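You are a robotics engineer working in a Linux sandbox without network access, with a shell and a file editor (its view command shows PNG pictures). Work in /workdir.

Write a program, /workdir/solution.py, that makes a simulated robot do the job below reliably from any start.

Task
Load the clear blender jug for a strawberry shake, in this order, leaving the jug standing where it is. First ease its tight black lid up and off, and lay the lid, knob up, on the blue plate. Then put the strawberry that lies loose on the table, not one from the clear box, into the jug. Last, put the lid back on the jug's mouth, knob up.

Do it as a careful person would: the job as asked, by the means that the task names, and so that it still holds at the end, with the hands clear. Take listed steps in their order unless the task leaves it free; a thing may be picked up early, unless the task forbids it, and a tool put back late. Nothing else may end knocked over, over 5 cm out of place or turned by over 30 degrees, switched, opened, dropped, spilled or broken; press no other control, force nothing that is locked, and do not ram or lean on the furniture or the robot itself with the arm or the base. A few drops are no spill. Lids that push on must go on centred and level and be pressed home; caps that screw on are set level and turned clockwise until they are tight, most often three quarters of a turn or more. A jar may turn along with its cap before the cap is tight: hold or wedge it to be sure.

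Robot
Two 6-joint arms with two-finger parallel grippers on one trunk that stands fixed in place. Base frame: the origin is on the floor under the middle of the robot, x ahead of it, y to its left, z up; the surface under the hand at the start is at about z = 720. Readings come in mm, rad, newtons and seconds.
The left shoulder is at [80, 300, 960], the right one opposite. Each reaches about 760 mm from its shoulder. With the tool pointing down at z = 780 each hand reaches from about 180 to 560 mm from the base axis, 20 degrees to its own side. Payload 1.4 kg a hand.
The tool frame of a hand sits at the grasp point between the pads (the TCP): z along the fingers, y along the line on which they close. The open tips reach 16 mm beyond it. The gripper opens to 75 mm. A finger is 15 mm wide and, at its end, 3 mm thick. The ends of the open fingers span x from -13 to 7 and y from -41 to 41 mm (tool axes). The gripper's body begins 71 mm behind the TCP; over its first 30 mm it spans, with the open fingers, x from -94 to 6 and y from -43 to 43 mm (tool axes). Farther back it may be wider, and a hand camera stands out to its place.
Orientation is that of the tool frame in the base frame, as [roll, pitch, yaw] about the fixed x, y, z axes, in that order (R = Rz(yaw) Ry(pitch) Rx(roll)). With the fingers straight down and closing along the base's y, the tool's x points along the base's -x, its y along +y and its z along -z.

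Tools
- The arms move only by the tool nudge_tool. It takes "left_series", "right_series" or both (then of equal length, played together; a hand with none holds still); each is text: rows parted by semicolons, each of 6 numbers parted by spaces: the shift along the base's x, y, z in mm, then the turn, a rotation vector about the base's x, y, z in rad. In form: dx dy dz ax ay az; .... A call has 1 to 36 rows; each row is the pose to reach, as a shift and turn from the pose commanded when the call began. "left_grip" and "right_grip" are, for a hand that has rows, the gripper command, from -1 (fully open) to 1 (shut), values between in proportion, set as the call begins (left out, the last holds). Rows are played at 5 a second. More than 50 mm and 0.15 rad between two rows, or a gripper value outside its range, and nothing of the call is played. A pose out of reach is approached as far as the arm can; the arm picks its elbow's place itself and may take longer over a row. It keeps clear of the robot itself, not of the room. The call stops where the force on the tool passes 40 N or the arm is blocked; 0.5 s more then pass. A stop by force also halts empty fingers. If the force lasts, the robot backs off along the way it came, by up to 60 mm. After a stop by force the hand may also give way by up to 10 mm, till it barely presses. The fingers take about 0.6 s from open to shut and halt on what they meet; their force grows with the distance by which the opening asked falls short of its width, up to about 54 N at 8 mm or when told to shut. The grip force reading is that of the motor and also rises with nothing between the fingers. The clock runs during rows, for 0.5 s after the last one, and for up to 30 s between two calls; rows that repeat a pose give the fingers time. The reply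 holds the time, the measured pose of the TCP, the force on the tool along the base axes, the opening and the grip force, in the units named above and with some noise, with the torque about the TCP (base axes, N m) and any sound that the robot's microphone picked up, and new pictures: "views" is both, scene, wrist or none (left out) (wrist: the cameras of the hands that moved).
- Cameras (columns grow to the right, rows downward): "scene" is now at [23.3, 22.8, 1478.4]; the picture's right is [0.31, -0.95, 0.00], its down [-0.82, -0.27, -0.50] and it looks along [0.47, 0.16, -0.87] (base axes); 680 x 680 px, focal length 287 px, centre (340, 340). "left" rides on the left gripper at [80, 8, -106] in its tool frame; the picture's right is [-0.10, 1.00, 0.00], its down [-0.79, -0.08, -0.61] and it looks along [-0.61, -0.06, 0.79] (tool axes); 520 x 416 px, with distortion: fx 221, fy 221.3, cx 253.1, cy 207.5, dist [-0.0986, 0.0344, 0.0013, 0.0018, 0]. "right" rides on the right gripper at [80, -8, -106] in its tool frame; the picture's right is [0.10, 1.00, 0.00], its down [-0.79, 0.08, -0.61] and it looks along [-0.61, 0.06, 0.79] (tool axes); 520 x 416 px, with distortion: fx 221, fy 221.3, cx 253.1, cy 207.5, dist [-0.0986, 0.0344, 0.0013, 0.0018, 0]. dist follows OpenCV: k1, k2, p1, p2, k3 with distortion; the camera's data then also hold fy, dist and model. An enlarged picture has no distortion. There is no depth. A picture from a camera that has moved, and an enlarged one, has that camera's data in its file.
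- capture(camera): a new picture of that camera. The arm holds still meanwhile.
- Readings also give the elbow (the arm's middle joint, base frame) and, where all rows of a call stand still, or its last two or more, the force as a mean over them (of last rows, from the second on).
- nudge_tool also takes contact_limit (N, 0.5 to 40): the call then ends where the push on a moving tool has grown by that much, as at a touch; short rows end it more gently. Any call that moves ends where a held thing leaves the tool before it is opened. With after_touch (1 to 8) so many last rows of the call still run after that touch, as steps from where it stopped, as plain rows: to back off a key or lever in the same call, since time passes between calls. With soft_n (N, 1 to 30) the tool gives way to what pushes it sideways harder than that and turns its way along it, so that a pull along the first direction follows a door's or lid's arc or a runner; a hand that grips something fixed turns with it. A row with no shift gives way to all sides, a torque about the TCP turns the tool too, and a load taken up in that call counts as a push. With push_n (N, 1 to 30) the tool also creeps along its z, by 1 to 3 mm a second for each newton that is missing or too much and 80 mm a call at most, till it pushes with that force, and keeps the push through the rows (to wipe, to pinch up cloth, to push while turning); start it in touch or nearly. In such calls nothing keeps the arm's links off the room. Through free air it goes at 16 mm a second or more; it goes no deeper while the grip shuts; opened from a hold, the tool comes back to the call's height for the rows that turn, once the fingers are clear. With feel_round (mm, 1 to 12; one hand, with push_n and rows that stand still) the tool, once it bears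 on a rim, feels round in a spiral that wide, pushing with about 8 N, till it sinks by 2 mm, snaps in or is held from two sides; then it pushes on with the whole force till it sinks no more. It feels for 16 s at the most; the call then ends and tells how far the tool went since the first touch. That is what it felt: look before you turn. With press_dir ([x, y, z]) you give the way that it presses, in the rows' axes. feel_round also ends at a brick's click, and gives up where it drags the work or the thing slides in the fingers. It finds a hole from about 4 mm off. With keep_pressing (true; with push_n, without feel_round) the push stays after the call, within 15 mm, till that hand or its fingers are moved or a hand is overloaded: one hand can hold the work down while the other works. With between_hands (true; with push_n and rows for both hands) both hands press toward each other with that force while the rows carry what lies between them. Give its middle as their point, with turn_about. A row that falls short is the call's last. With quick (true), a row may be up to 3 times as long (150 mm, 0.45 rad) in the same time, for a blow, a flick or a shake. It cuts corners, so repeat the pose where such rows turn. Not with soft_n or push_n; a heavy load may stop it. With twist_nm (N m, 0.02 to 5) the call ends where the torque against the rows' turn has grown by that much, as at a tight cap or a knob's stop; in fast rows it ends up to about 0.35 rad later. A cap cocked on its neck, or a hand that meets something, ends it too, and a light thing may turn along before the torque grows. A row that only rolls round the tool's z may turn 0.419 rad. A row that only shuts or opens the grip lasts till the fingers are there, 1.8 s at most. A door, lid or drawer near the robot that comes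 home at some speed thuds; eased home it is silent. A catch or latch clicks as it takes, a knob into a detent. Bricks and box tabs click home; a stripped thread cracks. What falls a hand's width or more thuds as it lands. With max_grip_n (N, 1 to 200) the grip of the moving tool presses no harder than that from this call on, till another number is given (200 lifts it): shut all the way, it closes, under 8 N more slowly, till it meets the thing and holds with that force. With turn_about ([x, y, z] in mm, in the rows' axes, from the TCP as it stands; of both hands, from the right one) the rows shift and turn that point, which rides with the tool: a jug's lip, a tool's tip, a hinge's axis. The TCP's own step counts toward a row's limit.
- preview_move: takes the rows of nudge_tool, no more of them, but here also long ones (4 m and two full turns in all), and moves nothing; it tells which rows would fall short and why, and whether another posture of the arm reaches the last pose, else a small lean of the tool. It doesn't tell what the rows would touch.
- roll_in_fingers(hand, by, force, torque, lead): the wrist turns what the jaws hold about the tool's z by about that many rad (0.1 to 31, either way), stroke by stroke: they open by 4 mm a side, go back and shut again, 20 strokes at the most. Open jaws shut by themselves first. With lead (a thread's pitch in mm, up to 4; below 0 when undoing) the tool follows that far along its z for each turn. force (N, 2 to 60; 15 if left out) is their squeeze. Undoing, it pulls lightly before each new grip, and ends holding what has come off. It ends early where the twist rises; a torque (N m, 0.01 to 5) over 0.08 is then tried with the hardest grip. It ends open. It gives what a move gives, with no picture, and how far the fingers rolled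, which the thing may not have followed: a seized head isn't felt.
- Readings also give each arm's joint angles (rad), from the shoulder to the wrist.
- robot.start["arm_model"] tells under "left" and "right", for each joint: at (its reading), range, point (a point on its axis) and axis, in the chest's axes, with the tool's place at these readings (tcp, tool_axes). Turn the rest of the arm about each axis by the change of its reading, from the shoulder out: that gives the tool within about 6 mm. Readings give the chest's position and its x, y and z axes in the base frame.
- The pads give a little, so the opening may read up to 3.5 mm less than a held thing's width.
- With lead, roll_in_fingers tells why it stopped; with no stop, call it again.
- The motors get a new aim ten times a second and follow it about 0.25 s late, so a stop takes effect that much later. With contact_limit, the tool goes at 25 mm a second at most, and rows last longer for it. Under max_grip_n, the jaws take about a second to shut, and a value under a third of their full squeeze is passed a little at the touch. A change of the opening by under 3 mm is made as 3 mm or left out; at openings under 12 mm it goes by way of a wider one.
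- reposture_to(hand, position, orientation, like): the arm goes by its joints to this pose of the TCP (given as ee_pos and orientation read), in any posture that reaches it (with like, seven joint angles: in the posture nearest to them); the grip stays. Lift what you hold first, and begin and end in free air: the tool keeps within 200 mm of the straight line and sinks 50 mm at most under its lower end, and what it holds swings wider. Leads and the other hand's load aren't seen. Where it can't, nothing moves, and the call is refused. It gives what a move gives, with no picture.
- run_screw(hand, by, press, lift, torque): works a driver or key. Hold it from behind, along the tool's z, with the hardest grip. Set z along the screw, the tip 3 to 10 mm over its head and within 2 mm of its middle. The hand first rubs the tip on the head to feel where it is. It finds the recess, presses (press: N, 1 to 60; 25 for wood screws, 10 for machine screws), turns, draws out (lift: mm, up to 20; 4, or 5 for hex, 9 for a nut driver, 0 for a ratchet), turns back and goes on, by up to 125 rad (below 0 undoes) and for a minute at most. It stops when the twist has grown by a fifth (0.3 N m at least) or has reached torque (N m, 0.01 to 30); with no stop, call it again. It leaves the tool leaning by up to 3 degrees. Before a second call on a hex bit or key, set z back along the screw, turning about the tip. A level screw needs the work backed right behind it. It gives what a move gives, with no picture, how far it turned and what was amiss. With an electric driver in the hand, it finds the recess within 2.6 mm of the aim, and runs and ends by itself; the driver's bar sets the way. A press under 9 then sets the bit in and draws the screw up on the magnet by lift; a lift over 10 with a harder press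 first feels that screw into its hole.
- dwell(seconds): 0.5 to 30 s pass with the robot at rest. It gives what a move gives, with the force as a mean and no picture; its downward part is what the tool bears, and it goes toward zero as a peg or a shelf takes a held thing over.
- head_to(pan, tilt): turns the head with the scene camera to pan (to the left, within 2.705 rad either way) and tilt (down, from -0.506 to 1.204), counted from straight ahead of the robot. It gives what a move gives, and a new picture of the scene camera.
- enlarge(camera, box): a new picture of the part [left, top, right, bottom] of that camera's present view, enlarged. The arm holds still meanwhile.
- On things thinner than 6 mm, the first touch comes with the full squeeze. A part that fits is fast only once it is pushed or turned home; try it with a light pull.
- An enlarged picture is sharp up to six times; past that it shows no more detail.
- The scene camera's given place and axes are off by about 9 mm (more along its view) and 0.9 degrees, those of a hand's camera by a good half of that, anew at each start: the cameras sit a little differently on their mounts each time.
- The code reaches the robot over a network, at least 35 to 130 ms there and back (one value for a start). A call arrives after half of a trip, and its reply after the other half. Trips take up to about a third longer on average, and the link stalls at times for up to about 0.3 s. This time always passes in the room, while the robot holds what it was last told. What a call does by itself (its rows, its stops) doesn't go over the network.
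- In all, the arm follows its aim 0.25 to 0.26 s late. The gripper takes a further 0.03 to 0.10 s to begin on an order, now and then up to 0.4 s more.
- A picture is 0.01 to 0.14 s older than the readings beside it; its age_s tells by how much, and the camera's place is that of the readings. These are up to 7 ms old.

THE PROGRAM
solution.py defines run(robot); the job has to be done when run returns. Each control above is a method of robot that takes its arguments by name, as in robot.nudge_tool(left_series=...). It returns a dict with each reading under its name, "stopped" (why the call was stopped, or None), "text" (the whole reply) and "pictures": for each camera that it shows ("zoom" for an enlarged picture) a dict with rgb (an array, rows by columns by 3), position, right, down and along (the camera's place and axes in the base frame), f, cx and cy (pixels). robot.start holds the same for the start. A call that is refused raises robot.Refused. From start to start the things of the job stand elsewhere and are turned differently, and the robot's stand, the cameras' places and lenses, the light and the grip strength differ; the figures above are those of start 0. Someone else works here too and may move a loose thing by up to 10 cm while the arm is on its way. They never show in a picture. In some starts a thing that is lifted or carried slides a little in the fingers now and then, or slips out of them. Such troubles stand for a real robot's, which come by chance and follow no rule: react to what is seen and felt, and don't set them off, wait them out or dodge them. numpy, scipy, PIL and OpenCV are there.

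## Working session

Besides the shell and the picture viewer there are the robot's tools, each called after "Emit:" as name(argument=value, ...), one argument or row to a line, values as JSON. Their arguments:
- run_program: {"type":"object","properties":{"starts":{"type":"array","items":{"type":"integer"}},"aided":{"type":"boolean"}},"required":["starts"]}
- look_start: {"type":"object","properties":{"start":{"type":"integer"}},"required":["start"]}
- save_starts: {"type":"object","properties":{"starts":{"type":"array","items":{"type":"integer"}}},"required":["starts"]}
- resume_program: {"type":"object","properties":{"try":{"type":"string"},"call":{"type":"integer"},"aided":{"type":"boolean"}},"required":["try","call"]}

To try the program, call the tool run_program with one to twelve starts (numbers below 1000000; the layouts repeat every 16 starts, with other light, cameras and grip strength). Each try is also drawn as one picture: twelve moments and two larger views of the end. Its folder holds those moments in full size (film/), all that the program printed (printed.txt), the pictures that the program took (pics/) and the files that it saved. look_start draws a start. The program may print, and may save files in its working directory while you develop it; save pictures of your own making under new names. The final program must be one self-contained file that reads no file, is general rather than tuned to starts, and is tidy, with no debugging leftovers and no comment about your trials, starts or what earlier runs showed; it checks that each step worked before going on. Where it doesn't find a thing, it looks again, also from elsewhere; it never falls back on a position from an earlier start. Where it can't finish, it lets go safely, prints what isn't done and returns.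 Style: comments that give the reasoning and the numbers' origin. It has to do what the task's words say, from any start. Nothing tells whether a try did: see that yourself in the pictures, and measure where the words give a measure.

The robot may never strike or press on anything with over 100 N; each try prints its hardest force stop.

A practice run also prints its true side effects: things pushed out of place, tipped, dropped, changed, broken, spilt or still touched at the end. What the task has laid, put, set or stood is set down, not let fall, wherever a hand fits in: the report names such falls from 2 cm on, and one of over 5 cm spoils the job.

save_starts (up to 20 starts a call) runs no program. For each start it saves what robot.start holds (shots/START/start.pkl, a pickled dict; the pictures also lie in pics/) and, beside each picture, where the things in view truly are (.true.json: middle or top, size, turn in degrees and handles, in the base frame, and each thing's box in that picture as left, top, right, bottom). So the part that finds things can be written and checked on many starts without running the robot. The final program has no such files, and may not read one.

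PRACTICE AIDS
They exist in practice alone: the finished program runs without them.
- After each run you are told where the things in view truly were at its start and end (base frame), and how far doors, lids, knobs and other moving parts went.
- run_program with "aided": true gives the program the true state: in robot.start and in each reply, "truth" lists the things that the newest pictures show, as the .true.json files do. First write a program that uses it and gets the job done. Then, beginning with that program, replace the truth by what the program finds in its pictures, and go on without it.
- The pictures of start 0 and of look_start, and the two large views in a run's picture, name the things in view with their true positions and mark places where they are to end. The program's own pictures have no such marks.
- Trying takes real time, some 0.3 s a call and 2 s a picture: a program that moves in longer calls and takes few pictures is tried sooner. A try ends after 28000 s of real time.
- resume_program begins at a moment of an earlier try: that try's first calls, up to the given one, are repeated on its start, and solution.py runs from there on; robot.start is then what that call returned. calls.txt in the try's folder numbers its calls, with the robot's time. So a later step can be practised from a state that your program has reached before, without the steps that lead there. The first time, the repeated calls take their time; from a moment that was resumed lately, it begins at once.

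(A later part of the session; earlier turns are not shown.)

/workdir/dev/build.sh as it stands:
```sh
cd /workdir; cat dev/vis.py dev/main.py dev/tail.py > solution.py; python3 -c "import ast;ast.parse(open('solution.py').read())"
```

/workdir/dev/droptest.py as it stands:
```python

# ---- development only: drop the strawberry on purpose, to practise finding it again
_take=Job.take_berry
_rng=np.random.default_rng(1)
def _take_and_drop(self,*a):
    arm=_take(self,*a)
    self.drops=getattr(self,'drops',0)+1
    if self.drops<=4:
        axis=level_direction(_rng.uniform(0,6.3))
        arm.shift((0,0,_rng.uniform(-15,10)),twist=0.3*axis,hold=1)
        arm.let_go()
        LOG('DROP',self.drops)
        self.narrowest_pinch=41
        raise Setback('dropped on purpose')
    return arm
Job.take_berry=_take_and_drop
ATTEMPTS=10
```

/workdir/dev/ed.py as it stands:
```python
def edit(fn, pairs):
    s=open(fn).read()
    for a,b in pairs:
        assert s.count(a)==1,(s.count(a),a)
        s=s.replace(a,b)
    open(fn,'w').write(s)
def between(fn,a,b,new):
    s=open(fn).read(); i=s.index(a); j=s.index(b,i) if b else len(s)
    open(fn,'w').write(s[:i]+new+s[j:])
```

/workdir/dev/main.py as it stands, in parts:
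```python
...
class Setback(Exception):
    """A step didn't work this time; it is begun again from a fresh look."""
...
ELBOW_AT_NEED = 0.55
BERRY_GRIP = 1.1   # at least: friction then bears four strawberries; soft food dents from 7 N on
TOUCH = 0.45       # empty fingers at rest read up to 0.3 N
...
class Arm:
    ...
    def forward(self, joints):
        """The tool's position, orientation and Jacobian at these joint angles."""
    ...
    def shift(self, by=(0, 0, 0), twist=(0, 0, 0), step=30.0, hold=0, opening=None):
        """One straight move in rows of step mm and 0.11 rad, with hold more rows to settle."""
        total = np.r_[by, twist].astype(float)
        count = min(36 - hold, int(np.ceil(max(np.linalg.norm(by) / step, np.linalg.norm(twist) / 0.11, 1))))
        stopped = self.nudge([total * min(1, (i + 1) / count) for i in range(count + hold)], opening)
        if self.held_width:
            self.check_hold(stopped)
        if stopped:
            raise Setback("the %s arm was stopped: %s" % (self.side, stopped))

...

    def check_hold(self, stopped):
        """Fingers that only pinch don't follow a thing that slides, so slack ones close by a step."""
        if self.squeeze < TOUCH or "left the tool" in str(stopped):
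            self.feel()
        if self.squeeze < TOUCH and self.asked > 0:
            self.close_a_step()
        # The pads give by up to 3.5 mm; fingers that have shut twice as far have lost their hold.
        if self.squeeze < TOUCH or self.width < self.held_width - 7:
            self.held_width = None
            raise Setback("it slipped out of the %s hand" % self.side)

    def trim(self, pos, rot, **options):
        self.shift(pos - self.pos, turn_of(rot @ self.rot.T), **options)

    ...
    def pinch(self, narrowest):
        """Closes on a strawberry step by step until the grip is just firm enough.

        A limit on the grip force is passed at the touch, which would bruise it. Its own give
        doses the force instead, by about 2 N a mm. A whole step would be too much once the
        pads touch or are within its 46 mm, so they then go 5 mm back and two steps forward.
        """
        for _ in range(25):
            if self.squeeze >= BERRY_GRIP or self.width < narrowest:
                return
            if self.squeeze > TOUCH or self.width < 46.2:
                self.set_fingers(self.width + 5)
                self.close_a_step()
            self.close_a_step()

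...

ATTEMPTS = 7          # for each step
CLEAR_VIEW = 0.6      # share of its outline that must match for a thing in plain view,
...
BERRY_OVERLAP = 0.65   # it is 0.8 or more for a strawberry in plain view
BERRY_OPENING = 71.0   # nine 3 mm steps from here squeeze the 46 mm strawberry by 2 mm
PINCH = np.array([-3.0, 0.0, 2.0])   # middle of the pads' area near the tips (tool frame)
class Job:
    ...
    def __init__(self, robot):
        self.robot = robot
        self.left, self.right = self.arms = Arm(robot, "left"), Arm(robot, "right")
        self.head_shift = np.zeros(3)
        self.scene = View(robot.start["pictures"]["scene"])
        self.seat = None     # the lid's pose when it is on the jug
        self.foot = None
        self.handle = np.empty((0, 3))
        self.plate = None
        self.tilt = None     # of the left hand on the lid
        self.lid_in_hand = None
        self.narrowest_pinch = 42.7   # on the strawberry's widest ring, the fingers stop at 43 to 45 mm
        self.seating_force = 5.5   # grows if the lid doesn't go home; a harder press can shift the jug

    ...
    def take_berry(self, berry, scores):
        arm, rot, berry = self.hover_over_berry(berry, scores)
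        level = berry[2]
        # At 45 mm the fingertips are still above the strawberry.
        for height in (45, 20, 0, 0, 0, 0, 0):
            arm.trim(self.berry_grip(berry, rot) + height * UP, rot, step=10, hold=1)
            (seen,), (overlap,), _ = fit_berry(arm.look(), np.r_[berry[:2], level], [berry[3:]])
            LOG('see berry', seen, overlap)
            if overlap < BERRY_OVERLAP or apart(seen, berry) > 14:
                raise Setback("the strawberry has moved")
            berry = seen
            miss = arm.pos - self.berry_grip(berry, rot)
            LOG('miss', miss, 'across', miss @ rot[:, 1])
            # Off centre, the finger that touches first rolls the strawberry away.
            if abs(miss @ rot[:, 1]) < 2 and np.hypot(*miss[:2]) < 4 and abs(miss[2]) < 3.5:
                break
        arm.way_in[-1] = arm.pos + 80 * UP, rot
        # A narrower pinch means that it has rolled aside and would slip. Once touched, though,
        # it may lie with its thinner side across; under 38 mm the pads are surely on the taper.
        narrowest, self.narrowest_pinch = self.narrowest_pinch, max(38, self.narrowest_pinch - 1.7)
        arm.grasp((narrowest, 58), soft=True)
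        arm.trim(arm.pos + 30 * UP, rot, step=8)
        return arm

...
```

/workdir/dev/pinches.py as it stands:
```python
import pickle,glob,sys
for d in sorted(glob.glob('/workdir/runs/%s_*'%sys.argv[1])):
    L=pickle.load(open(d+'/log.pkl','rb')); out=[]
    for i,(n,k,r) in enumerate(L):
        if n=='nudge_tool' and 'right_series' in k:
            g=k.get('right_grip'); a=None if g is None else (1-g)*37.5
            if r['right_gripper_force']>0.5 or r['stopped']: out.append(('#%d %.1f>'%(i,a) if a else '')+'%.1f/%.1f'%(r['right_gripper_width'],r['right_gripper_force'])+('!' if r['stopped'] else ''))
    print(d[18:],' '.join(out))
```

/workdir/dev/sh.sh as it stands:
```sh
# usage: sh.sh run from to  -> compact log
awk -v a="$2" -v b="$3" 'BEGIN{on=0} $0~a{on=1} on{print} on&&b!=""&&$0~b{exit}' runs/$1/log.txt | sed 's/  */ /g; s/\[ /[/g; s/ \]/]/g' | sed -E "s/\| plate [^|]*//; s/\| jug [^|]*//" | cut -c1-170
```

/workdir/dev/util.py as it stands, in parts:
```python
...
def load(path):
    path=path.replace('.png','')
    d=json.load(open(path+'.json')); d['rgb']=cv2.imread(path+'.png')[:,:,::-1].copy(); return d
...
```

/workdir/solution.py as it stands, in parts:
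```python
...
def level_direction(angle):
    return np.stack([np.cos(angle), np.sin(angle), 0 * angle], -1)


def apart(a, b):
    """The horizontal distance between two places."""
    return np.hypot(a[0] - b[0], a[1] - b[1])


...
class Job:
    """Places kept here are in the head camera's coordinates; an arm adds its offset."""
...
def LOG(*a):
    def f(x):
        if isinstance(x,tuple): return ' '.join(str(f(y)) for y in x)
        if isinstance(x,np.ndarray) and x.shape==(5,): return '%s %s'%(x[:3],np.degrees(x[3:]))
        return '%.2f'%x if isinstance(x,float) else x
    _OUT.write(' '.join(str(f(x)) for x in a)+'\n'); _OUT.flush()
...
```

```bash
cd /workdir && sh dev/sh.sh 054_start53 "^handle" "" | grep -v "^  *#.*\(enlarge\|capture\) [a-z]* | *$" | cut -c1-200 | sed -n 20,175p
```

```text
right t 86.20 pos [410.2 -89.4 746.7] by [-0.5 -1.2 -19.8] f [0. 0.3 1.4] w 69.10 0.00 
 #78 capture right | lid [435, 321, 746] t0 y-57 | strawberry [422, -108, 742] t0 y147 
see berry [408.4 -90.7 743.8] [144. 0.] 0.96
miss [1.9 1.3 0.9] across 2.17
right t 87.40 pos [405.9 -93.3 742.2] by [-1.9 -1.3 -0.9] f [-3. -2. 2.6] w 69.10 0.10 
 #80 capture right | lid [435, 321, 746] t0 y-57 | strawberry [422, -108, 742] t0 y147 
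see berry [408.8 -91.5 743.9] [144. 0.] 0.95
miss [-2.8 -1.8 -3.7] across -3.15
right t 88.50 pos [406.5 -92. 743.9] by [2.8 1.8 3.7] f [-3. -2.2 0.3] w 69.10 0.10 
 #82 capture right | lid [435, 321, 746] t0 y-57 | strawberry [422, -108, 742] t0 y147 
see berry [408.6 -92.1 743.9] [144. 0.] 0.96
miss [-2.1 0.1 -2.] across -1.16
right t 89.70 pos [408.4 -90.4 745.] by [0. 0. 0.] f [-0.1 0.3 -0.3] w 66.00 0.00 
right t 90.70 pos [408.4 -90.9 744.7] by [0. 0. 0.] f [-1.8 -1.5 0.4] w 62.90 0.10 
right t 91.90 pos [407.4 -90.7 744.5] by [0. 0. 0.] f [2.3 1.8 -1.1] w 60.10 0.00 
right t 93.00 pos [407.6 -91.2 744.4] by [0. 0. 0.] f [-0.5 -0.3 0.5] w 57.00 0.10 
right t 94.00 pos [407.6 -91.1 744.4] by [0. 0. 0.] f [0.6 0.2 0.3] w 53.90 0.10 
right t 95.00 pos [407.5 -91. 744.4] by [0. 0. 0.] f [-0.3 0.1 0.] w 51.00 0.10 
right t 96.00 pos [407.5 -91. 744.3] by [0. 0. 0.] f [-0.7 0.2 1.2] w 48.00 0.10 
right t 97.10 pos [407.5 -91. 744.3] by [0. 0. 0.] f [-0.3 -1.1 -0.3] w 45.10 0.30 
feel 45.10 [0.3, 0.5, 0.2]
right t 100.30 pos [407.5 -91. 744.3] by [0. 0. 0.] f [-1.2 -0.4 0.8] w 42.90 3.80 
feel 42.90 [3.8, 3.7, 3.8]
right t 104.00 pos [402.6 -94. 764.6] by [0. 0. 30.] f [0.4 -0.1 -2.9] w 42.90 3.20 
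release 10 45.00
right t 106.50 pos [407.2 -91.6 824.5] by [3.9 2. 59.3] f [1.6 0.6 -2.9] w 42.90 4.10 
right t 109.30 pos [415.6 -94.4 990.] by [6.3 -7. 173.7] f [-0.5 0.9 0.2] w 42.90 3.20 stopped in row 9 (right hand): the held thing left the tool; the commanded pose is 
feel 42.90 [3.2, 3.1, 3.3]
SETBACK the right arm was stopped: stopped in row 9 (right hand): the held thing left the tool; the commanded pose is now the measured one
left t 112.40 pos [260.9 401.3 1017.9] by [-2.5 3.7 -4.] f [-1.6 -3.2 -2.6] w 75.00 0.00 
right t 113.20 pos [413.9 -97.4 991.1] by [-2.1 -4.2 8.2] f [2.4 1.4 -0.3] w 42.90 3.70 
release 10 45.00
right t 116.80 pos [457. -72.2 998.3] by [164. 104.5 -2.9] f [1. -0.1 -1.3] w 42.70 2.70 stopped in row 4 (right hand): the held thing left the tool; the commanded pose i
feel 42.70 [2.7, 3.1, 2.8]
SETBACK the right arm was stopped: stopped in row 4 (right hand): the held thing left the tool; the commanded pose is now the measured one
left t 119.90 pos [261. 400.5 1017.3] by [-0.9 -1.3 -2.9] f [0.1 -0.7 2.4] w 75.00 0.00 
release 10 45.00
right t 123.80 pos [575.4 2.6 987.8] by [120.9 79.3 -10.] f [-10.1 -6.8 -4.1] w 42.70 3.00 
right t 125.20 pos [579.6 8.6 968.2] by [2.5 4.5 -24.6] f [1.1 0.5 1.7] w 42.70 3.30 
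right t 126.90 pos [578.6 8.8 934.9] by [-1.7 -1.5 -35.] f [-0.4 0. 1.8] w 42.70 3.10 
right t 128.30 pos [577.1 7.2 921.9] by [-0.7 -1.7 -11.7] f [0. -0.6 -0.6] w 42.70 3.10 
release miss [-0.8 0.1 -1.3]
 #111 heard: thud
right t 129.70 pos [577. 7.4 921.8] by [0. 0. 0.] f [-0.3 -0.5 0.7] w 56.80 0.10 
right t 131.50 pos [579.2 8.7 987.] by [0.9 -0.3 66.4] f [-6.2 -4.9 -1.4] w 56.80 0.10 
right t 134.80 pos [262.1 -404.5 1010.7] by [-319.2 -408.7 28.] f [2.5 -0.7 1.1] w 74.80 0.10 
 #114 enlarge scene | lid [435, 321, 746] t0 y-57 | strawberry [551, 13, 773] t117 y-32 
in jug 0.77 [-26.4 9.1 -158.]
 #115 capture scene | lid [435, 321, 746] t0 y-57 | strawberry [551, 13, 773] t117 y-32 
 #116 enlarge scene | lid [435, 321, 746] t0 y-57 | strawberry [551, 13, 773] t117 y-32 
flat lid [443.7 333.4 739.] [444.3 333.6 739.] [0. -0.] 0.59
 #117 enlarge scene | lid [435, 321, 746] t0 y-57 | strawberry [551, 13, 773] t117 y-32 
foot [-0. -0.1 0.] 0.88 0.84
left t 137.90 pos [393.9 313.7 1014.5] by [133.8 -88.6 -2.3] f [-1.4 1.6 0.6] w 75.00 0.10 
left t 140.20 pos [396.7 311.4 827.8] by [0.9 -1.8 -187.1] f [0.2 1. 3.8] w 75.00 0.00 
 #120 capture left | lid [435, 321, 746] t0 y-57 | strawberry [551, 13, 773] t117 y-32 
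hover [433.5 321.9 736.8] [0.8 -0.3] 0.72
left t 142.40 pos [419.8 317.2 790.8] by [27.9 9.4 -34.9] f [-2.3 -0.5 2.6] w 75.00 0.10 
 #122 capture left | lid [435, 321, 746] t0 y-57 | strawberry [551, 13, 773] t117 y-32 
near [434.1 323.5 737.3] [0.8 -0.3] 0.60 miss [-5.6 -5.2 21.4]
left t 143.90 pos [425.2 323.7 779.6] by [5.5 5.4 -11.4] f [-1.7 -0.8 2.7] w 75.00 0.00 
 #124 capture left | lid [435, 321, 746] t0 y-57 | strawberry [551, 13, 773] t117 y-32 
near [434.1 323.1 736.9] [0.8 -0.2] 0.58 miss [-0.1 1.5 10.6]
left t 145.40 pos [425.1 323. 768.2] by [0.2 -1.3 -10.6] f [-2.4 -1.2 2.] w 75.00 0.00 
 #126 capture left | lid [435, 321, 746] t0 y-57 | strawberry [551, 13, 773] t117 y-32 
near [434.4 322.5 736.7] [0.8 -0.2] 0.63 miss [-0.5 1.3 -0.6]
left t 147.20 pos [426.2 323.2 768.4] by [0. 0. 0.] f [0.2 -0.8 -0.5] w 51.00 51.00 
 #128 capture left | lid [435, 322, 746] t0 y-57 | strawberry [551, 13, 773] t117 y-32 
held [434.4 324.4 736.9] [0.8 -0.2] 0.60 slid [-0. 1.9 0.2] [0. 0.]
left t 148.70 pos [423.6 323.2 772.] by [0.1 0.4 10.] f [1.8 -2.5 -7.8] w 51.00 51.00 
left t 149.90 pos [425.4 323.4 781.2] by [2.7 0.4 9.9] f [1.3 -0.1 -6.5] w 51.00 51.40 
left t 151.20 pos [427.8 323.1 792.5] by [0.9 0.2 9.9] f [2.1 0.6 -6.] w 52.10 0.10 
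feel 0.00 [0.1, 28.9, 28.4]
SETBACK it slipped out of the left hand
left t 154.50 pos [432. 323.2 802.3] by [-5.2 -0.7 219.5] f [-0.2 0. 1.8] w 0.00 28.60 stopped in row 1 (left hand): the held thing left the tool; the commanded pose is n
left t 157.30 pos [424.2 323.7 1008.3] by [-6.9 -0.2 212.7] f [-0.7 -0.9 -4.1] w 0.00 29.20 
left t 159.20 pos [262. 398.5 1018.8] by [-164.2 76.3 6.7] f [-0.5 -2.7 -3.1] w 75.00 0.10 
right t 160.00 pos [258.9 -400.5 1010.2] by [-2.1 4.5 4.3] f [-0.1 -1.9 -2.4] w 74.80 0.10 
 #138 capture scene | lid [436, 323, 746] t0 y-57 | strawberry [551, 13, 773] t117 y-32 
 #139 enlarge scene | lid [436, 323, 746] t0 y-57 | strawberry [551, 13, 773] t117 y-32 
flat lid [444.9 335. 739.] [445.4 335. 739.] [0. -0.] 0.56
 #140 enlarge scene | lid [436, 323, 746] t0 y-57 | strawberry [551, 13, 773] t117 y-32 
foot [-0. 0. 0.] 0.88 0.84
left t 162.90 pos [393.6 313. 1020.2] by [133.8 -85.3 -3.8] f [-0.8 1.3 1.4] w 75.00 0.00 
left t 165.10 pos [397.4 313.2 826.3] by [2.2 0.2 -192.8] f [-0.2 0.2 3.7] w 75.00 0.10 
 #143 capture left | lid [436, 323, 746] t0 y-57 | strawberry [551, 13, 773] t117 y-32 
hover [435. 323.7 736.9] [0.9 0.] 0.67
left t 167.40 pos [422.4 322.6 791.3] by [28.9 9.2 -33.2] f [-1.9 -1.4 2.] w 75.00 0.10 
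 #145 capture left | lid [436, 323, 746] t0 y-57 | strawberry [551, 13, 773] t117 y-32 
near [434.7 324.5 737.1] [0.9 0.] 0.61 miss [-4. -0.8 21.9]
left t 168.90 pos [426.6 323.7 779.4] by [3.7 0.9 -12.] f [-1.9 -0.1 2.7] w 75.00 0.10 
 #147 capture left | lid [436, 323, 746] t0 y-57 | strawberry [551, 13, 773] t117 y-32 
near [434.9 325. 737.] [0.9 0.] 0.56 miss [0.3 -0.3 10.2]
left t 170.50 pos [428.6 323.8 769.8] by [-0.3 0.5 -10.2] f [1.2 -1.2 3.9] w 75.00 0.10 
 #149 capture left | lid [436, 323, 746] t0 y-57 | strawberry [551, 13, 773] t117 y-32 
near [433.7 324.7 736.6] [0.9 0.] 0.56 miss [3.7 0. 1.1]
left t 171.70 pos [426.9 324. 769.6] by [-3.6 -0. -1.] f [0.7 -1.1 0.1] w 75.00 0.00 
 #151 capture left | lid [436, 323, 746] t0 y-57 | strawberry [551, 13, 773] t117 y-32 
near [433.4 324.4 736.5] [0.9 -0.] 0.64 miss [2.2 0.5 1.]
left t 173.60 pos [425.8 324.6 769.5] by [0. 0. 0.] f [-0.1 -2.1 0.4] w 50.80 50.40 
 #153 capture left | lid [436, 324, 746] t0 y-57 | strawberry [551, 13, 773] t117 y-32 
held [433. 325.3 736.4] [0.9 -0.1] 0.65 slid [-0.5 0.9 -0.1] [-0. -0.]
left t 175.10 pos [421.1 324.1 772.4] by [0. 0.5 10.] f [2.8 -0.9 -6.4] w 50.80 50.80 
left t 176.30 pos [423.3 325.5 778.9] by [4.7 1. 9.8] f [1.6 -0.8 -3.4] w 50.80 50.80 
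left t 177.60 pos [427. 324.7 790.3] by [2.5 -0.4 9.9] f [3.1 -0.4 -6.4] w 50.80 50.60 
 #157 heard: thud
left t 180.00 pos [429.4 325.6 910.9] by [-0.1 -0.7 224.7] f [0.8 0.9 0.4] w 0.00 30.70 stopped in row 7 (left hand): the held thing left the tool; the commanded pose is 
feel 0.00 [30.7, 30.2, 30.6]
SETBACK it slipped out of the left hand
left t 184.00 pos [427.4 324.6 1009.] by [-2.5 -1.6 104.1] f [-1.8 -0.5 -3.7] w 0.00 30.60 
left t 185.80 pos [258.8 395.9 1018.1] by [-167.4 75.4 6.] f [-2. -2.5 -5.1] w 74.80 0.10 
right t 186.70 pos [258.7 -398.8 1013.] by [1.1 0.5 4.8] f [0.8 -0.9 1.] w 74.80 0.10 
 #163 capture scene | lid [430, 326, 746] t0 y-56 | strawberry [551, 13, 773] t117 y-32 
 #164 enlarge scene | lid [430, 326, 746] t0 y-56 | strawberry [551, 13, 773] t117 y-32 
flat lid [438.5 338. 739.] [439.1 338.2 739.] [0. -0.] 0.55
 #165 enlarge scene | lid [430, 326, 746] t0 y-56 | strawberry [551, 13, 773] t117 y-32 
foot [-0. 0. 0.] 0.88 0.84
left t 190.20 pos [389.8 329.2 1021.4] by [131.5 -71. -3.1] f [-0.6 0.8 0.2] w 74.80 0.10 
left t 192.40 pos [391.4 323.7 825.2] by [0.5 -4.3 -194.] f [-1.9 0.7 3.8] w 74.80 0.00 
 #168 capture left | lid [430, 326, 746] t0 y-56 | strawberry [551, 13, 773] t117 y-32 
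hover [430.1 327.8 735.9] [1. -0.1] 0.72
left t 194.60 pos [418.7 329.1 790.] by [30.2 4.9 -33.1] f [-1.2 0.7 2.1] w 74.80 0.00 
 #170 capture left | lid [430, 326, 746] t0 y-56 | strawberry [551, 13, 773] t117 y-32 
near [430.3 327.2 736.3] [1. -0.] 0.63 miss [-3.3 0.8 21.4]
left t 196.10 pos [422.9 328.6 779.5] by [3.1 -0.8 -11.5] f [-2.1 1.1 2.] w 74.80 0.10 
 #172 capture left | lid [430, 326, 746] t0 y-56 | strawberry [551, 13, 773] t117 y-32 
near [428.9 327.5 736.5] [1. -0.] 0.68 miss [2.5 0.2 10.8]
left t 197.60 pos [423.6 328.7 770.5] by [-2.5 0.1 -10.8] f [-0.3 0.9 2.9] w 74.80 0.00 
 #174 capture left | lid [430, 326, 746] t0 y-56 | strawberry [551, 13, 773] t117 y-32 
near [430.1 326.9 736.3] [0.9 0.] 0.56 miss [2.1 0.7 2.1]
left t 198.90 pos [422.3 327.9 768.5] by [-1.9 -0.5 -2.] f [0. -1.4 2.3] w 74.80 0.10 
 #176 capture left | lid [430, 326, 746] t0 y-56 | strawberry [551, 13, 773] t117 y-32 
near [431.3 328.3 736.4] [0.9 0.1] 0.52 miss [-0.5 -1.8 0.]
left t 200.90 pos [422.3 327.2 768.5] by [0. 0. 0.] f [0.3 -0.3 2.7] w 49.50 50.40 
 #178 capture left | lid [429, 325, 746] t0 y-56 | strawberry [551, 13, 773] t117 y-32 
held [430.5 326.7 736.5] [0.8 0.1] 0.51 slid [-0.8 -1.5 0.1] [-0.1 0.1]
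left t 202.40 pos [418. 327.3 771.1] by [-0.1 0.4 10.] f [3.3 0.2 -7.] w 49.50 51.00 
left t 203.60 pos [420.1 327.9 780.1] by [4.2 0.3 9.8] f [-0.9 -1.3 -1.4] w 49.50 50.30 
left t 204.80 pos [422.6 327.7 789.8] by [2.1 -0.3 9.9] f [-0.8 -1.2 -0.9] w 49.50 50.80 
left t 207.80 pos [423. 328.6 1010.8] by [-0.3 0.2 225.2] f [-0.2 -1.6 -3.4] w 49.50 51.50 
left t 211.20 pos [572.4 3.2 1022.5] by [150.1 -329.3 3.5] f [3.5 -2. 1.] w 49.50 51.00 
 #184 capture left | lid [578, 2, 994] t0 y-72 | strawberry [551, 13, 773] t117 y-32 
held [579.5 -0.6 990.4] [0.2 -0.6] 0.84 slid [-1. -0.7 -0.2] [0.2 0.1]
left t 213.10 pos [574.8 -0.6 994.2] by [1.6 -3.1 -31.] f [0.1 -0.2 0.6] w 49.50 51.00 
 #186 capture left | lid [581, 0, 966] t1 y-72 | strawberry [551, 13, 773] t117 y-32 
held [581.9 -3.6 962.] [0.4 -0.1] 0.77 slid [0.2 0.8 0.] [0.1 0.1]
 #187 enlarge scene | lid [581, 0, 966] t1 y-72 | strawberry [551, 13, 773] t117 y-32 
foot [-0. 0. 0.] 0.86 0.84
left t 214.80 pos [574.8 -1.6 986.4] by [-1.1 0. -6.] f [5.9 -3.4 1.6] w 49.50 51.40 
lower [0.9 -1.1 27.] [-0.1 0.3] 0.00
left t 216.00 pos [573.1 0.3 973.5] by [-1.1 1. -6.] f [4. -1.2 1.6] w 49.50 50.80 
lower [-0.9 1. 14.] [0.2 0.6] 0.00
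left t 217.20 pos [574.9 -1. 971.3] by [0.6 -0.9 -6.1] f [1.3 0. 0.8] w 49.50 51.20 
lower [1.3 -0.5 11.9] [-0.1 -0.2] 0.00
left t 218.40 pos [573.4 -0.3 964.4] by [-1.2 0.4 -6.] f [1.6 -1.1 0.9] w 49.50 50.90 
lower [-0.3 0.3 5.] [0. 0.] 0.00
```

```bash
cd /workdir && cat > dev/slips.py <<'EOF'
import pickle,glob,numpy as np
np.set_printoptions(precision=0, suppress=True, linewidth=200)
n=0
for d in sorted(glob.glob('runs/0*')):
    try: L=pickle.load(open(d+'/log.pkl','rb'))
    except Exception: continue
    n+=1
    for side in('left','right'):
        t0=None;last=None
        for i,(nm,k,r) in enumerate(L):
            if side+'_gripper_force' not in r: continue
            f,w=r[side+'_gripper_force'],r[side+'_gripper_width']; p=np.array(r[side+'_ee_pos'])
            if side=='left':
                if t0 is None and f>30 and 44<w<56: t0,p0=r['t'],p
                elif t0 is not None and (w<40 or f<20):
                    if k.get('left_grip') is None: print(d[5:],side,'#%d'%i,'after %.0fs'%(r['t']-t0),'from',p0,'between',last,p,w,f,str(r['stopped'])[:20])
                    t0=None
            last=p
print(n)
EOF
python3 dev/slips.py
```

```text
016_start18 left #110 after 17s from [520. 426. 778.] between [515. 422. 786.] [519. 424. 801.] 14.2 0.0 stopped in row 3 (le
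019_start23 left #122 after 7s from [457. 307. 773.] between [458. 308. 801.] [466. 308. 898.] 0.0 32.8 stopped in row 5 (le
019_start23 left #146 after 6s from [462. 304. 774.] between [460. 303. 792.] [466. 303. 899.] 0.0 32.8 stopped in row 6 (le
025_start20 left #124 after 7s from [433. 140. 771.] between [433. 141. 798.] [437. 139. 882.] 0.0 44.6 stopped in row 5 (le
025_start37 left #118 after 6s from [427. 321. 772.] between [430. 322. 792.] [432. 322. 871.] 0.0 29.0 stopped in row 5 (le
047_start47 left #115 after 4s from [471. 235. 774.] between [470. 236. 784.] [471. 236. 795.] 52.1 0.4 None
052_start46 left #290 after 7s from [472. 290. 779.] between [471. 291. 805.] [477. 291. 920.] 0.0 35.8 stopped in row 6 (le
053_start63 left #116 after 3s from [473. 231. 774.] between [471. 233. 775.] [474. 232. 789.] 0.0 44.0 stopped in row 3 (le
053_start63 left #141 after 5s from [464. 228. 773.] between [460. 230. 790.] [468. 228. 804.] 0.0 33.9 stopped in row 3 (le
054_start53 left #131 after 4s from [426. 323. 768.] between [425. 323. 781.] [428. 323. 792.] 52.1 0.1 None
054_start53 left #157 after 6s from [426. 325. 770.] between [427. 325. 790.] [429. 326. 911.] 0.0 30.7 stopped in row 7 (le
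107
```

```bash
cd /workdir && python3 - <<'EOF'
import sys; sys.path.insert(0,'dev')
from ed import edit
edit('dev/main.py',[
('BERRY_GRIP = 1.1   # at least: friction then bears four strawberries; soft food dents from 7 N on',
 'BERRY_GRIP = 1.6   # at least: friction then bears six strawberries; soft food dents from 7 N on'),
('''        if self.held_width:
            self.check_hold(stopped)
        if stopped:
            raise''','''        slid = "left the tool" in str(stopped)   # may still be told once the hand is empty
        if self.held_width:
            self.check_hold(slid)
        if stopped and not slid:
            raise'''),
('def check_hold(self, stopped):','def check_hold(self, slid):'),
('if self.squeeze < TOUCH or "left the tool" in str(stopped):','if self.squeeze < TOUCH or slid:'),
('''            raise Setback("it slipped out of the %s hand" % self.side)
''','''            raise Setback("it slipped out of the %s hand" % self.side)
        if slid:
            raise Setback("it slid in the %s hand" % self.side)
'''),
('''A whole step would be too much once the
        pads touch or are within its 46 mm, so they then go 5 mm back and two steps forward.''',
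'''A whole step would be too much once the
        pads touch or are well within its 45.5 mm, so they then go 5 mm back and two steps forward.'''),
('self.width < 46.2:','self.width < 45.2:'),
('BERRY_OPENING = 71.0   # nine 3 mm steps from here squeeze the 46 mm strawberry by 2 mm',
 'BERRY_OPENING = 70.0   # nine 3 mm steps from here squeeze the strawberry by 2 mm, with about 3.5 N'),
("self.narrowest_pinch = 42.7   # on the strawberry's widest ring, the fingers stop at 43 to 45 mm",
 "self.narrowest_pinch = 41.7   # on the strawberry's widest ring, the fingers stop at 42.5 to 44 mm"),
('under 38 mm the pads','under 37 mm the pads'),
('max(38, self.narrowest_pinch - 1.7)','max(37, self.narrowest_pinch - 1.7)'),
('ATTEMPTS = 7          # for each step','ATTEMPTS = 8          # for each step'),
])
EOF
sed -i 's/self.narrowest_pinch=41/self.narrowest_pinch=40/' dev/droptest.py
sh dev/build.sh && cat dev/droptest.py >> solution.py
```

```text
(no output)
```

Emit:
run_program(
  starts=[41,44,46,49,50,58],
  aided=true,
)

```text
start 41: the program ran to its end; ended at 307 s after 282 calls; force stops 0; side effects: none; picture: runs/055_start41/film.png
truly, at the start (base frame, mm): blender lid middle [487.0, -119.0, 932.0], turned -174.0 degrees; side plate middle [491.0, 169.0, 730.0], turned -157.0 degrees; strawberry middle [462.0, -290.0, 742.0], turned -171.0 degrees; blender jug middle [462.0, -122.0, 823.0], turned -174.0 degrees; dough ball middle [755.0, 182.0, 753.0]; pastry board middle [750.0, 180.0, 728.0], turned -88.0 degrees; glass measuring jug middle [665.0, 643.0, 779.0], turned -33.0 degrees
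truly, at the end (base frame, mm): blender lid middle [487.0, -117.0, 932.0], turned -173.0 degrees; side plate middle [491.0, 169.0, 730.0], turned -157.0 degrees; strawberry middle [518.0, -99.0, 768.0], turned -152.0 degrees; blender jug middle [462.0, -122.0, 823.0], turned -174.0 degrees
Setback: dropped on purpose
Setback: dropped on purpose
Setback: dropped on purpose
Setback: dropped on purpose
Done: the strawberry is in the jug and the lid is back on.

start 44: the program ran to its end; ended at 357 s after 323 calls; force stops 0; side effects: none; picture: runs/055_start44/film.png
truly, at the start (base frame, mm): blender lid middle [453.0, -8.0, 932.0], turned -10.0 degrees; side plate middle [518.0, 296.0, 730.0], turned 93.0 degrees; strawberry middle [547.0, -236.0, 742.0], turned 92.0 degrees; blender jug middle [478.0, -13.0, 823.0], turned -10.0 degrees; dough ball middle [755.0, 232.0, 753.0]; pastry board middle [750.0, 230.0, 728.0], turned -88.0 degrees
truly, at the end (base frame, mm): blender lid middle [452.0, -10.0, 932.0], turned -12.0 degrees; side plate middle [518.0, 296.0, 730.0], turned 93.0 degrees; strawberry middle [480.0, -18.0, 767.0], turned 76.0 degrees; blender jug middle [478.0, -12.0, 823.0], turned -10.0 degrees
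Setback: dropped on purpose
Setback: dropped on purpose
Setback: dropped on purpose
Setback: dropped on purpose
Setback: it slipped out of the left hand
Done: the strawberry is in the jug and the lid is back on.

start 46: the program ran to its end; ended at 325 s after 303 calls; force stops 0; side effects: none; picture: runs/055_start46/film.png
truly, at the start (base frame, mm): blender lid middle [482.0, -12.0, 932.0], turned -93.0 degrees; side plate middle [481.0, 291.0, 730.0], turned 121.0 degrees; strawberry middle [503.0, -352.0, 742.0], turned -127.0 degrees; blender jug middle [481.0, -37.0, 823.0], turned -93.0 degrees; dough ball middle [755.0, 182.0, 753.0]; pastry board middle [750.0, 180.0, 728.0], turned -88.0 degrees; glass measuring jug middle [665.0, 643.0, 779.0], turned -33.0 degrees
truly, at the end (base frame, mm): blender lid middle [481.0, -13.0, 932.0], turned -88.0 degrees; side plate middle [481.0, 291.0, 730.0], turned 121.0 degrees; strawberry middle [506.0, 9.0, 762.0], turned -76.0 degrees; blender jug middle [481.0, -37.0, 823.0], turned -93.0 degrees
Setback: dropped on purpose
Setback: dropped on purpose
Setback: dropped on purpose
Setback: dropped on purpose
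Done: the strawberry is in the jug and the lid is back on.

start 49: the program ran to its end; ended at 337 s after 308 calls; force stops 0; side effects: none; picture: runs/055_start49/film.png
truly, at the start (base frame, mm): blender lid middle [518.0, 47.0, 932.0], turned 112.0 degrees; side plate middle [487.0, 416.0, 730.0], turned 113.0 degrees; strawberry middle [615.0, -133.0, 742.0], turned 8.0 degrees; blender jug middle [509.0, 70.0, 823.0], turned 112.0 degrees; dough ball middle [805.0, 282.0, 753.0]; pastry board middle [800.0, 280.0, 728.0], turned -88.0 degrees
truly, at the end (base frame, mm): blender lid middle [519.0, 46.0, 932.0], turned 110.0 degrees; side plate middle [487.0, 416.0, 730.0], turned 112.0 degrees; strawberry middle [542.0, 57.0, 777.0], turned 7.0 degrees; blender jug middle [509.0, 70.0, 823.0], turned 112.0 degrees
Setback: dropped on purpose
Setback: dropped on purpose
Setback: dropped on purpose
Setback: dropped on purpose
Done: the strawberry is in the jug and the lid is back on.

start 50: the program ran to its end; ended at 364 s after 317 calls; force stops 0; side effects: none; picture: runs/055_start50/film.png
truly, at the start (base frame, mm): blender lid middle [630.0, 50.0, 932.0], turned -90.0 degrees; side plate middle [529.0, 426.0, 730.0], turned 124.0 degrees; strawberry middle [520.0, -188.0, 742.0], turned 99.0 degrees; blender jug middle [630.0, 25.0, 823.0], turned -90.0 degrees; dough ball middle [805.0, 282.0, 753.0]; pastry board middle [800.0, 280.0, 728.0], turned -88.0 degrees
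truly, at the end (base frame, mm): blender lid middle [628.0, 49.0, 932.0], turned -89.0 degrees; side plate middle [529.0, 426.0, 730.0], turned 124.0 degrees; strawberry middle [642.0, 78.0, 771.0], turned -174.0 degrees; blender jug middle [630.0, 25.0, 823.0], turned -90.0 degrees
Setback: dropped on purpose
Setback: it slipped out of the right hand
Setback: dropped on purpose
Setback: dropped on purpose
Done: the strawberry is in the jug and the lid is back on.

start 58: the program ran to its end; ended at 298 s after 277 calls; force stops 0; side effects: none; picture: runs/055_start58/film.png
truly, at the start (base frame, mm): blender lid middle [517.0, -90.0, 932.0], turned 172.0 degrees; side plate middle [476.0, 287.0, 730.0], turned -155.0 degrees; strawberry middle [474.0, -351.0, 742.0], turned 37.0 degrees; blender jug middle [492.0, -86.0, 823.0], turned 172.0 degrees; dough ball middle [755.0, 182.0, 753.0]; pastry board middle [750.0, 180.0, 728.0], turned -88.0 degrees
truly, at the end (base frame, mm): blender lid middle [514.0, -88.0, 932.0], turned 173.0 degrees; side plate middle [476.0, 287.0, 730.0], turned -155.0 degrees; strawberry middle [537.0, -76.0, 765.0], turned 12.0 degrees; blender jug middle [492.0, -86.0, 823.0], turned 172.0 degrees
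Setback: dropped on purpose
Setback: dropped on purpose
Setback: dropped on purpose
Setback: dropped on purpose
Done: the strawberry is in the jug and the lid is back on.
```

```bash
cd /workdir && python3 dev/pinches.py 055 | cut -c1-900
```

```text
start41 #86 43.5>43.4/2.5! 43.4/2.5 43.4/2.8 #123 43.0>43.1/3.1 43.2/3.5 43.2/3.1 #154 43.5>43.4/3.1! 43.4/3.5 43.4/3.4 #184 46.0>45.6/0.8 #189 45.1>44.9/1.3 #194 44.4>44.3/2.1 44.3/1.8 44.3/2.9 #225 43.5>43.7/3.7! 43.7/3.8 43.7/3.6 43.7/3.4 43.7/4.1 43.7/3.6 43.7/3.6 43.7/2.8
start44 #85 43.6>43.5/3.2! 43.5/3.3 43.5/3.1 #124 45.1>44.9/0.8 #131 44.5>44.1/1.0 #138 43.6>43.5/2.6 43.5/1.4 43.5/1.9 #169 43.6>43.2/1.2 43.2/0.9 43.2/1.6 #201 43.6>43.5/2.6! 43.5/2.7 43.5/2.8 #234 43.6>43.2/1.5 #239 42.7>42.6/2.1! 42.6/2.1 42.6/2.3 42.6/1.6 42.6/2.3 42.6/2.5 42.6/2.0 42.6/1.8 42.6/2.6
start46 #86 43.5>43.5/3.3! 43.5/2.9 43.5/2.8 #121 43.1>42.9/1.8 #126 42.3>42.4/2.6! 42.4/2.0 42.4/2.8 #163 42.7>42.6/1.7 42.6/2.5 42.6/1.7 #194 43.5>43.1/1.1 #199 42.7>42.6/1.7! #204 42.0>42.0/2.4! 42.0/3.1 42.0/2.6 #235 43.5>43.1/1.1 #240 42.5>42.4/1.4 #245 42.0>42.0/2.5 42.0/3.0 42.0/3.4 42.0/2.5 42.0/2.3 42.0/2.3 42.0/2.3 42.0/3.2
start49 #91 43.6>43.5/3.0! 43.5/2.8 43.5/2.9 #124 42.9>42.1/4.8! 42.1/4.8 42.1/4.5 #149 64.5>64.0/0.8 #162 45.5>45.1/0.8 #167 44.7>44.5/1.9 #172 44.1>43.8/1.9! 43.8/2.0 43.8/2.0 #202 55.4>54.9/0.7 #210 43.6>43.4/2.4! 43.4/1.3 43.4/2.3 #248 43.6>43.5/2.0! 43.5/2.1 43.5/2.3 43.5/1.8 43.5/1.9 43.5/2.7 43.5/1.9 43.5/2.0 43.5/2.0
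start50 #85 43.4>43.5/2.6! 43.5/2.2 43.5/2.8 #124 43.4>43.2/1.4! #129 42.7>42.5/2.2! 42.5/1.4 #165 43.4>43.2/0.7 #170 42.7>42.2/1.0 #175 41.7>41.8/2.4! 41.5/1.7 41.8/2.0 #180 75.0>74.8/0.7 #217 43.1>42.8/1.7 #222 42.4>42.2/1.7! 42.2/2.9 42.2/2.2 #255 43.4>43.2/1.2 #260 42.7>42.8/2.1! 42.8/2.5 42.8/2.5 42.8/1.5 42.8/2.3 42.8/2.0 42.8/2.6 42.8/1.6
start58 #90 43.6>43.5/4.0! 43.5/3.4 43.5/3.8 #121 43.1>42.8/1.9 #126 42.6>42.5/3.0! 42.5/3.0 42.5/3.0 #159 43.6>43.2/1.7 43.4/0.9 43.4/1.2 #192 43.6>43.4/2.6! 43.4/2.1 43.4/2.4 #223 43.6>43.4/1.7 43.4/1.7 43.4/1.5 43.4/1.6 43.4/1.5 43.4/1.6 43.4/1.5 43.4/1.5
```

```bash
cd /workdir && cat > dev/movetest.py <<'EOF'

# ---- development only: make the remembered places stale, as if someone had moved the things
_rng=None
def _stale(job,lo=35,hi=100):
    global _rng
    if _rng is None: _rng=np.random.default_rng(int(abs(job.seat[0]*7+job.seat[1]*3)))
    d=_rng.uniform(lo,hi)*level_direction(_rng.uniform(0,6.3)); return d
_survey,_fb,_tl=Job.survey,Job.find_berry,Job.take_lid
def _survey2(self):
    _survey(self)
    d=_stale(self); self.plate=self.plate+d; LOG('STALE plate',d); print('stale plate',d.round())
    d=_stale(self,20,100); self.seat[:3]+=d; self.foot=self.foot+d; LOG('STALE jug',d); print('stale jug',d.round())
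def _fb2(self):
    r=_fb(self)
    if r is not None and not hasattr(self,'_b'):
        self._b=1
        for _ in range(20):
            d=_stale(self,15,100)
            if apart(r[0][:3]+d,self.seat)>150: break
        LOG('STALE berry',d); print('stale berry',d.round())
        return r[0]+np.r_[d,0,0],r[1]
    return r
def _tl2(self,lid):
    if lid[2]<800 and not hasattr(self,'_l'):
        self._l=1; d=_stale(self,25,100); LOG('STALE lid',d); print('stale lid',d.round()); lid=lid+np.r_[d,0,0]
    return _tl(self,lid)
Job.survey,Job.find_berry,Job.take_lid=_survey2,_fb2,_tl2
EOF
sh dev/build.sh && cat dev/movetest.py >> solution.py
```

```text
(no output)
```

Emit:
run_program(
  starts=[48,54,56,57,59,61,63,52],
  aided=true,
)

```text
start 48: the program ran to its end; ended at 165 s after 149 calls; force stops 0; side effects: none; picture: runs/056_start48/film.png
truly, at the start (base frame, mm): blender lid middle [430.0, 31.0, 932.0], turned -164.0 degrees; side plate middle [382.0, 375.0, 730.0], turned -49.0 degrees; strawberry middle [461.0, -255.0, 742.0], turned -140.0 degrees; blender jug middle [406.0, 24.0, 823.0], turned -164.0 degrees; dough ball middle [705.0, 232.0, 753.0]; pastry board middle [700.0, 230.0, 728.0], turned -88.0 degrees; cooling rack middle [770.0, -160.0, 729.0], turned 0.0 degrees
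truly, at the end (base frame, mm): blender lid middle [430.0, 29.0, 932.0], turned 160.0 degrees; side plate middle [382.0, 375.0, 730.0], turned -49.0 degrees; strawberry middle [440.0, 58.0, 772.0], turned -121.0 degrees; blender jug middle [406.0, 24.0, 823.0], turned -164.0 degrees
stale plate [ 65. -44.   0.]
stale jug [ 23. -66.   0.]
stale berry [-17.  34.   0.]
stale lid [17. 56.  0.]
Done: the strawberry is in the jug and the lid is back on.

start 54: the program ran to its end; ended at 165 s after 143 calls; force stops 0; side effects: none; picture: runs/056_start54/film.png
truly, at the start (base frame, mm): blender lid middle [414.0, -43.0, 932.0], turned -27.0 degrees; side plate middle [442.0, 332.0, 730.0], turned 70.0 degrees; strawberry middle [414.0, -259.0, 742.0], turned 38.0 degrees; blender jug middle [436.0, -55.0, 823.0], turned -28.0 degrees; dough ball middle [705.0, 232.0, 753.0]; pastry board middle [700.0, 230.0, 728.0], turned -88.0 degrees; cooling rack middle [770.0, -160.0, 729.0], turned 0.0 degrees
truly, at the end (base frame, mm): blender lid middle [414.0, -43.0, 932.0], turned -32.0 degrees; side plate middle [442.0, 332.0, 730.0], turned 70.0 degrees; strawberry middle [386.0, -45.0, 763.0], turned 97.0 degrees; blender jug middle [436.0, -55.0, 823.0], turned -28.0 degrees
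stale plate [-91. -13.   0.]
stale jug [41. -7.  0.]
stale berry [17. -8.  0.]
stale lid [24. 32.  0.]
Done: the strawberry is in the jug and the lid is back on.

start 56: the program ran to its end; ended at 186 s after 160 calls; force stops 0; side effects: none; picture: runs/056_start56/film.png
truly, at the start (base frame, mm): blender lid middle [446.0, 7.0, 932.0], turned -176.0 degrees; side plate middle [443.0, 351.0, 730.0], turned -175.0 degrees; strawberry middle [507.0, -269.0, 742.0], turned 27.0 degrees; blender jug middle [421.0, 5.0, 823.0], turned -176.0 degrees; dough ball middle [755.0, 232.0, 753.0]; pastry board middle [750.0, 230.0, 728.0], turned -88.0 degrees
truly, at the end (base frame, mm): blender lid middle [446.0, 7.0, 932.0], turned -174.0 degrees; side plate middle [443.0, 351.0, 730.0], turned -175.0 degrees; strawberry middle [438.0, -20.0, 763.0], turned -15.0 degrees; blender jug middle [421.0, 5.0, 823.0], turned -176.0 degrees
stale plate [ 37. -24.   0.]
stale jug [ 42. -76.   0.]
stale berry [-65. -32.   0.]
stale lid [ 27. -65.   0.]
Setback: the lid isn't under the left hand
Done: the strawberry is in the jug and the lid is back on.

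start 57: the program ran to its end; ended at 170 s after 152 calls; force stops 0; side effects: none; picture: runs/056_start57/film.png
truly, at the start (base frame, mm): blender lid middle [487.0, -119.0, 932.0], turned -174.0 degrees; side plate middle [491.0, 169.0, 730.0], turned -157.0 degrees; strawberry middle [462.0, -290.0, 742.0], turned -171.0 degrees; blender jug middle [462.0, -122.0, 823.0], turned -174.0 degrees; dough ball middle [755.0, 182.0, 753.0]; pastry board middle [750.0, 180.0, 728.0], turned -88.0 degrees; glass measuring jug middle [665.0, 643.0, 779.0], turned -33.0 degrees
truly, at the end (base frame, mm): blender lid middle [487.0, -121.0, 932.0], turned -177.0 degrees; side plate middle [491.0, 169.0, 730.0], turned -157.0 degrees; strawberry middle [509.0, -102.0, 771.0], turned -152.0 degrees; blender jug middle [462.0, -121.0, 823.0], turned -174.0 degrees
stale plate [-49. -59.   0.]
stale jug [ 6. 68.  0.]
Setback: the plate isn't under the lid
stale berry [-29. -56.   0.]
stale lid [51. 10.  0.]
Done: the strawberry is in the jug and the lid is back on.

start 59: the program ran to its end; ended at 339 s after 314 calls; force stops 0; side effects: none; picture: runs/056_start59/film.png
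truly, at the start (base frame, mm): blender lid middle [522.0, -53.0, 932.0], turned -167.0 degrees; side plate middle [482.0, 311.0, 730.0], turned -180.0 degrees; strawberry middle [559.0, -233.0, 742.0], turned -154.0 degrees; blender jug middle [498.0, -59.0, 823.0], turned -167.0 degrees; dough ball middle [805.0, 232.0, 753.0]; pastry board middle [800.0, 230.0, 728.0], turned -88.0 degrees
truly, at the end (base frame, mm): blender lid middle [487.0, 310.0, 746.0], turned -130.0 degrees; side plate middle [482.0, 311.0, 730.0], turned -180.0 degrees; strawberry middle [493.0, -50.0, 769.0], turned -149.0 degrees; blender jug middle [485.0, -75.0, 823.0], turned -169.0 degrees
stale plate [-58.  12.   0.]
stale jug [-29.  84.   0.]
stale berry [-1. 34.  0.]
Setback: the strawberry isn't in the jug
stale lid [ 40. -39.   0.]
Setback: the lid comes to rest too high
Setback: the lid comes to rest too high
Setback: the lid comes to rest too high
Setback: the lid comes to rest too high
Setback: the lid comes to rest too high
Setback: the lid comes to rest too high
Setback: the lid comes to rest too high
Setback: the lid comes to rest too high
Not done: putting the lid back on

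start 61: the program ran to its end; ended at 185 s after 163 calls; force stops 0; side effects: none; picture: runs/056_start61/film.png
truly, at the start (base frame, mm): blender lid middle [557.0, 45.0, 932.0], turned 101.0 degrees; side plate middle [543.0, 413.0, 730.0], turned 99.0 degrees; strawberry middle [509.0, -174.0, 742.0], turned -26.0 degrees; blender jug middle [552.0, 70.0, 823.0], turned 100.0 degrees; dough ball middle [805.0, 282.0, 753.0]; pastry board middle [800.0, 280.0, 728.0], turned -88.0 degrees
truly, at the end (base frame, mm): blender lid middle [557.0, 45.0, 932.0], turned 101.0 degrees; side plate middle [543.0, 413.0, 730.0], turned 99.0 degrees; strawberry middle [550.0, 17.0, 763.0], turned -12.0 degrees; blender jug middle [552.0, 69.0, 823.0], turned 101.0 degrees
stale plate [66. 54.  0.]
stale jug [23. 20.  0.]
stale berry [-35.  55.   0.]
stale lid [67. 74.  0.]
Setback: the lid isn't under the left hand
Done: the strawberry is in the jug and the lid is back on.

start 63: the program ran to its end; ended at 162 s after 148 calls; force stops 0; side effects: none; picture: runs/056_start63/film.png
truly, at the start (base frame, mm): blender lid middle [496.0, 5.0, 932.0], turned -120.0 degrees; side plate middle [479.0, 232.0, 730.0], turned 10.0 degrees; strawberry middle [531.0, -216.0, 742.0], turned 169.0 degrees; blender jug middle [483.0, -17.0, 823.0], turned -120.0 degrees; dough ball middle [755.0, 232.0, 753.0]; pastry board middle [750.0, 230.0, 728.0], turned -88.0 degrees
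truly, at the end (base frame, mm): blender lid middle [495.0, 3.0, 932.0], turned -119.0 degrees; side plate middle [479.0, 232.0, 730.0], turned 10.0 degrees; strawberry middle [517.0, 25.0, 771.0], turned -141.0 degrees; blender jug middle [483.0, -17.0, 823.0], turned -120.0 degrees
stale plate [-18. -61.   0.]
stale jug [ -9. -45.   0.]
stale berry [-7. 25.  0.]
stale lid [ 27. -13.   0.]
Done: the strawberry is in the jug and the lid is back on.

start 52: the program ran to its end; ended at 195 s after 167 calls; force stops 0; side effects: none; picture: runs/056_start52/film.png
truly, at the start (base frame, mm): blender lid middle [479.0, -52.0, 932.0], turned 179.0 degrees; side plate middle [438.0, 142.0, 730.0], turned 86.0 degrees; strawberry middle [544.0, -308.0, 742.0], turned 131.0 degrees; blender jug middle [454.0, -51.0, 823.0], turned 179.0 degrees; dough ball middle [755.0, 232.0, 753.0]; pastry board middle [750.0, 230.0, 728.0], turned -88.0 degrees
truly, at the end (base frame, mm): blender lid middle [477.0, -55.0, 932.0], turned -180.0 degrees; side plate middle [438.0, 142.0, 730.0], turned 86.0 degrees; strawberry middle [478.0, -20.0, 773.0], turned -153.0 degrees; blender jug middle [454.0, -51.0, 823.0], turned 179.0 degrees
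stale plate [-10.  36.   0.]
stale jug [ 11. -71.   0.]
stale berry [46. 53.  0.]
Setback: the strawberry has moved
stale lid [82. 53.  0.]
Setback: the lid isn't under the left hand
Done: the strawberry is in the jug and the lid is back on.
```

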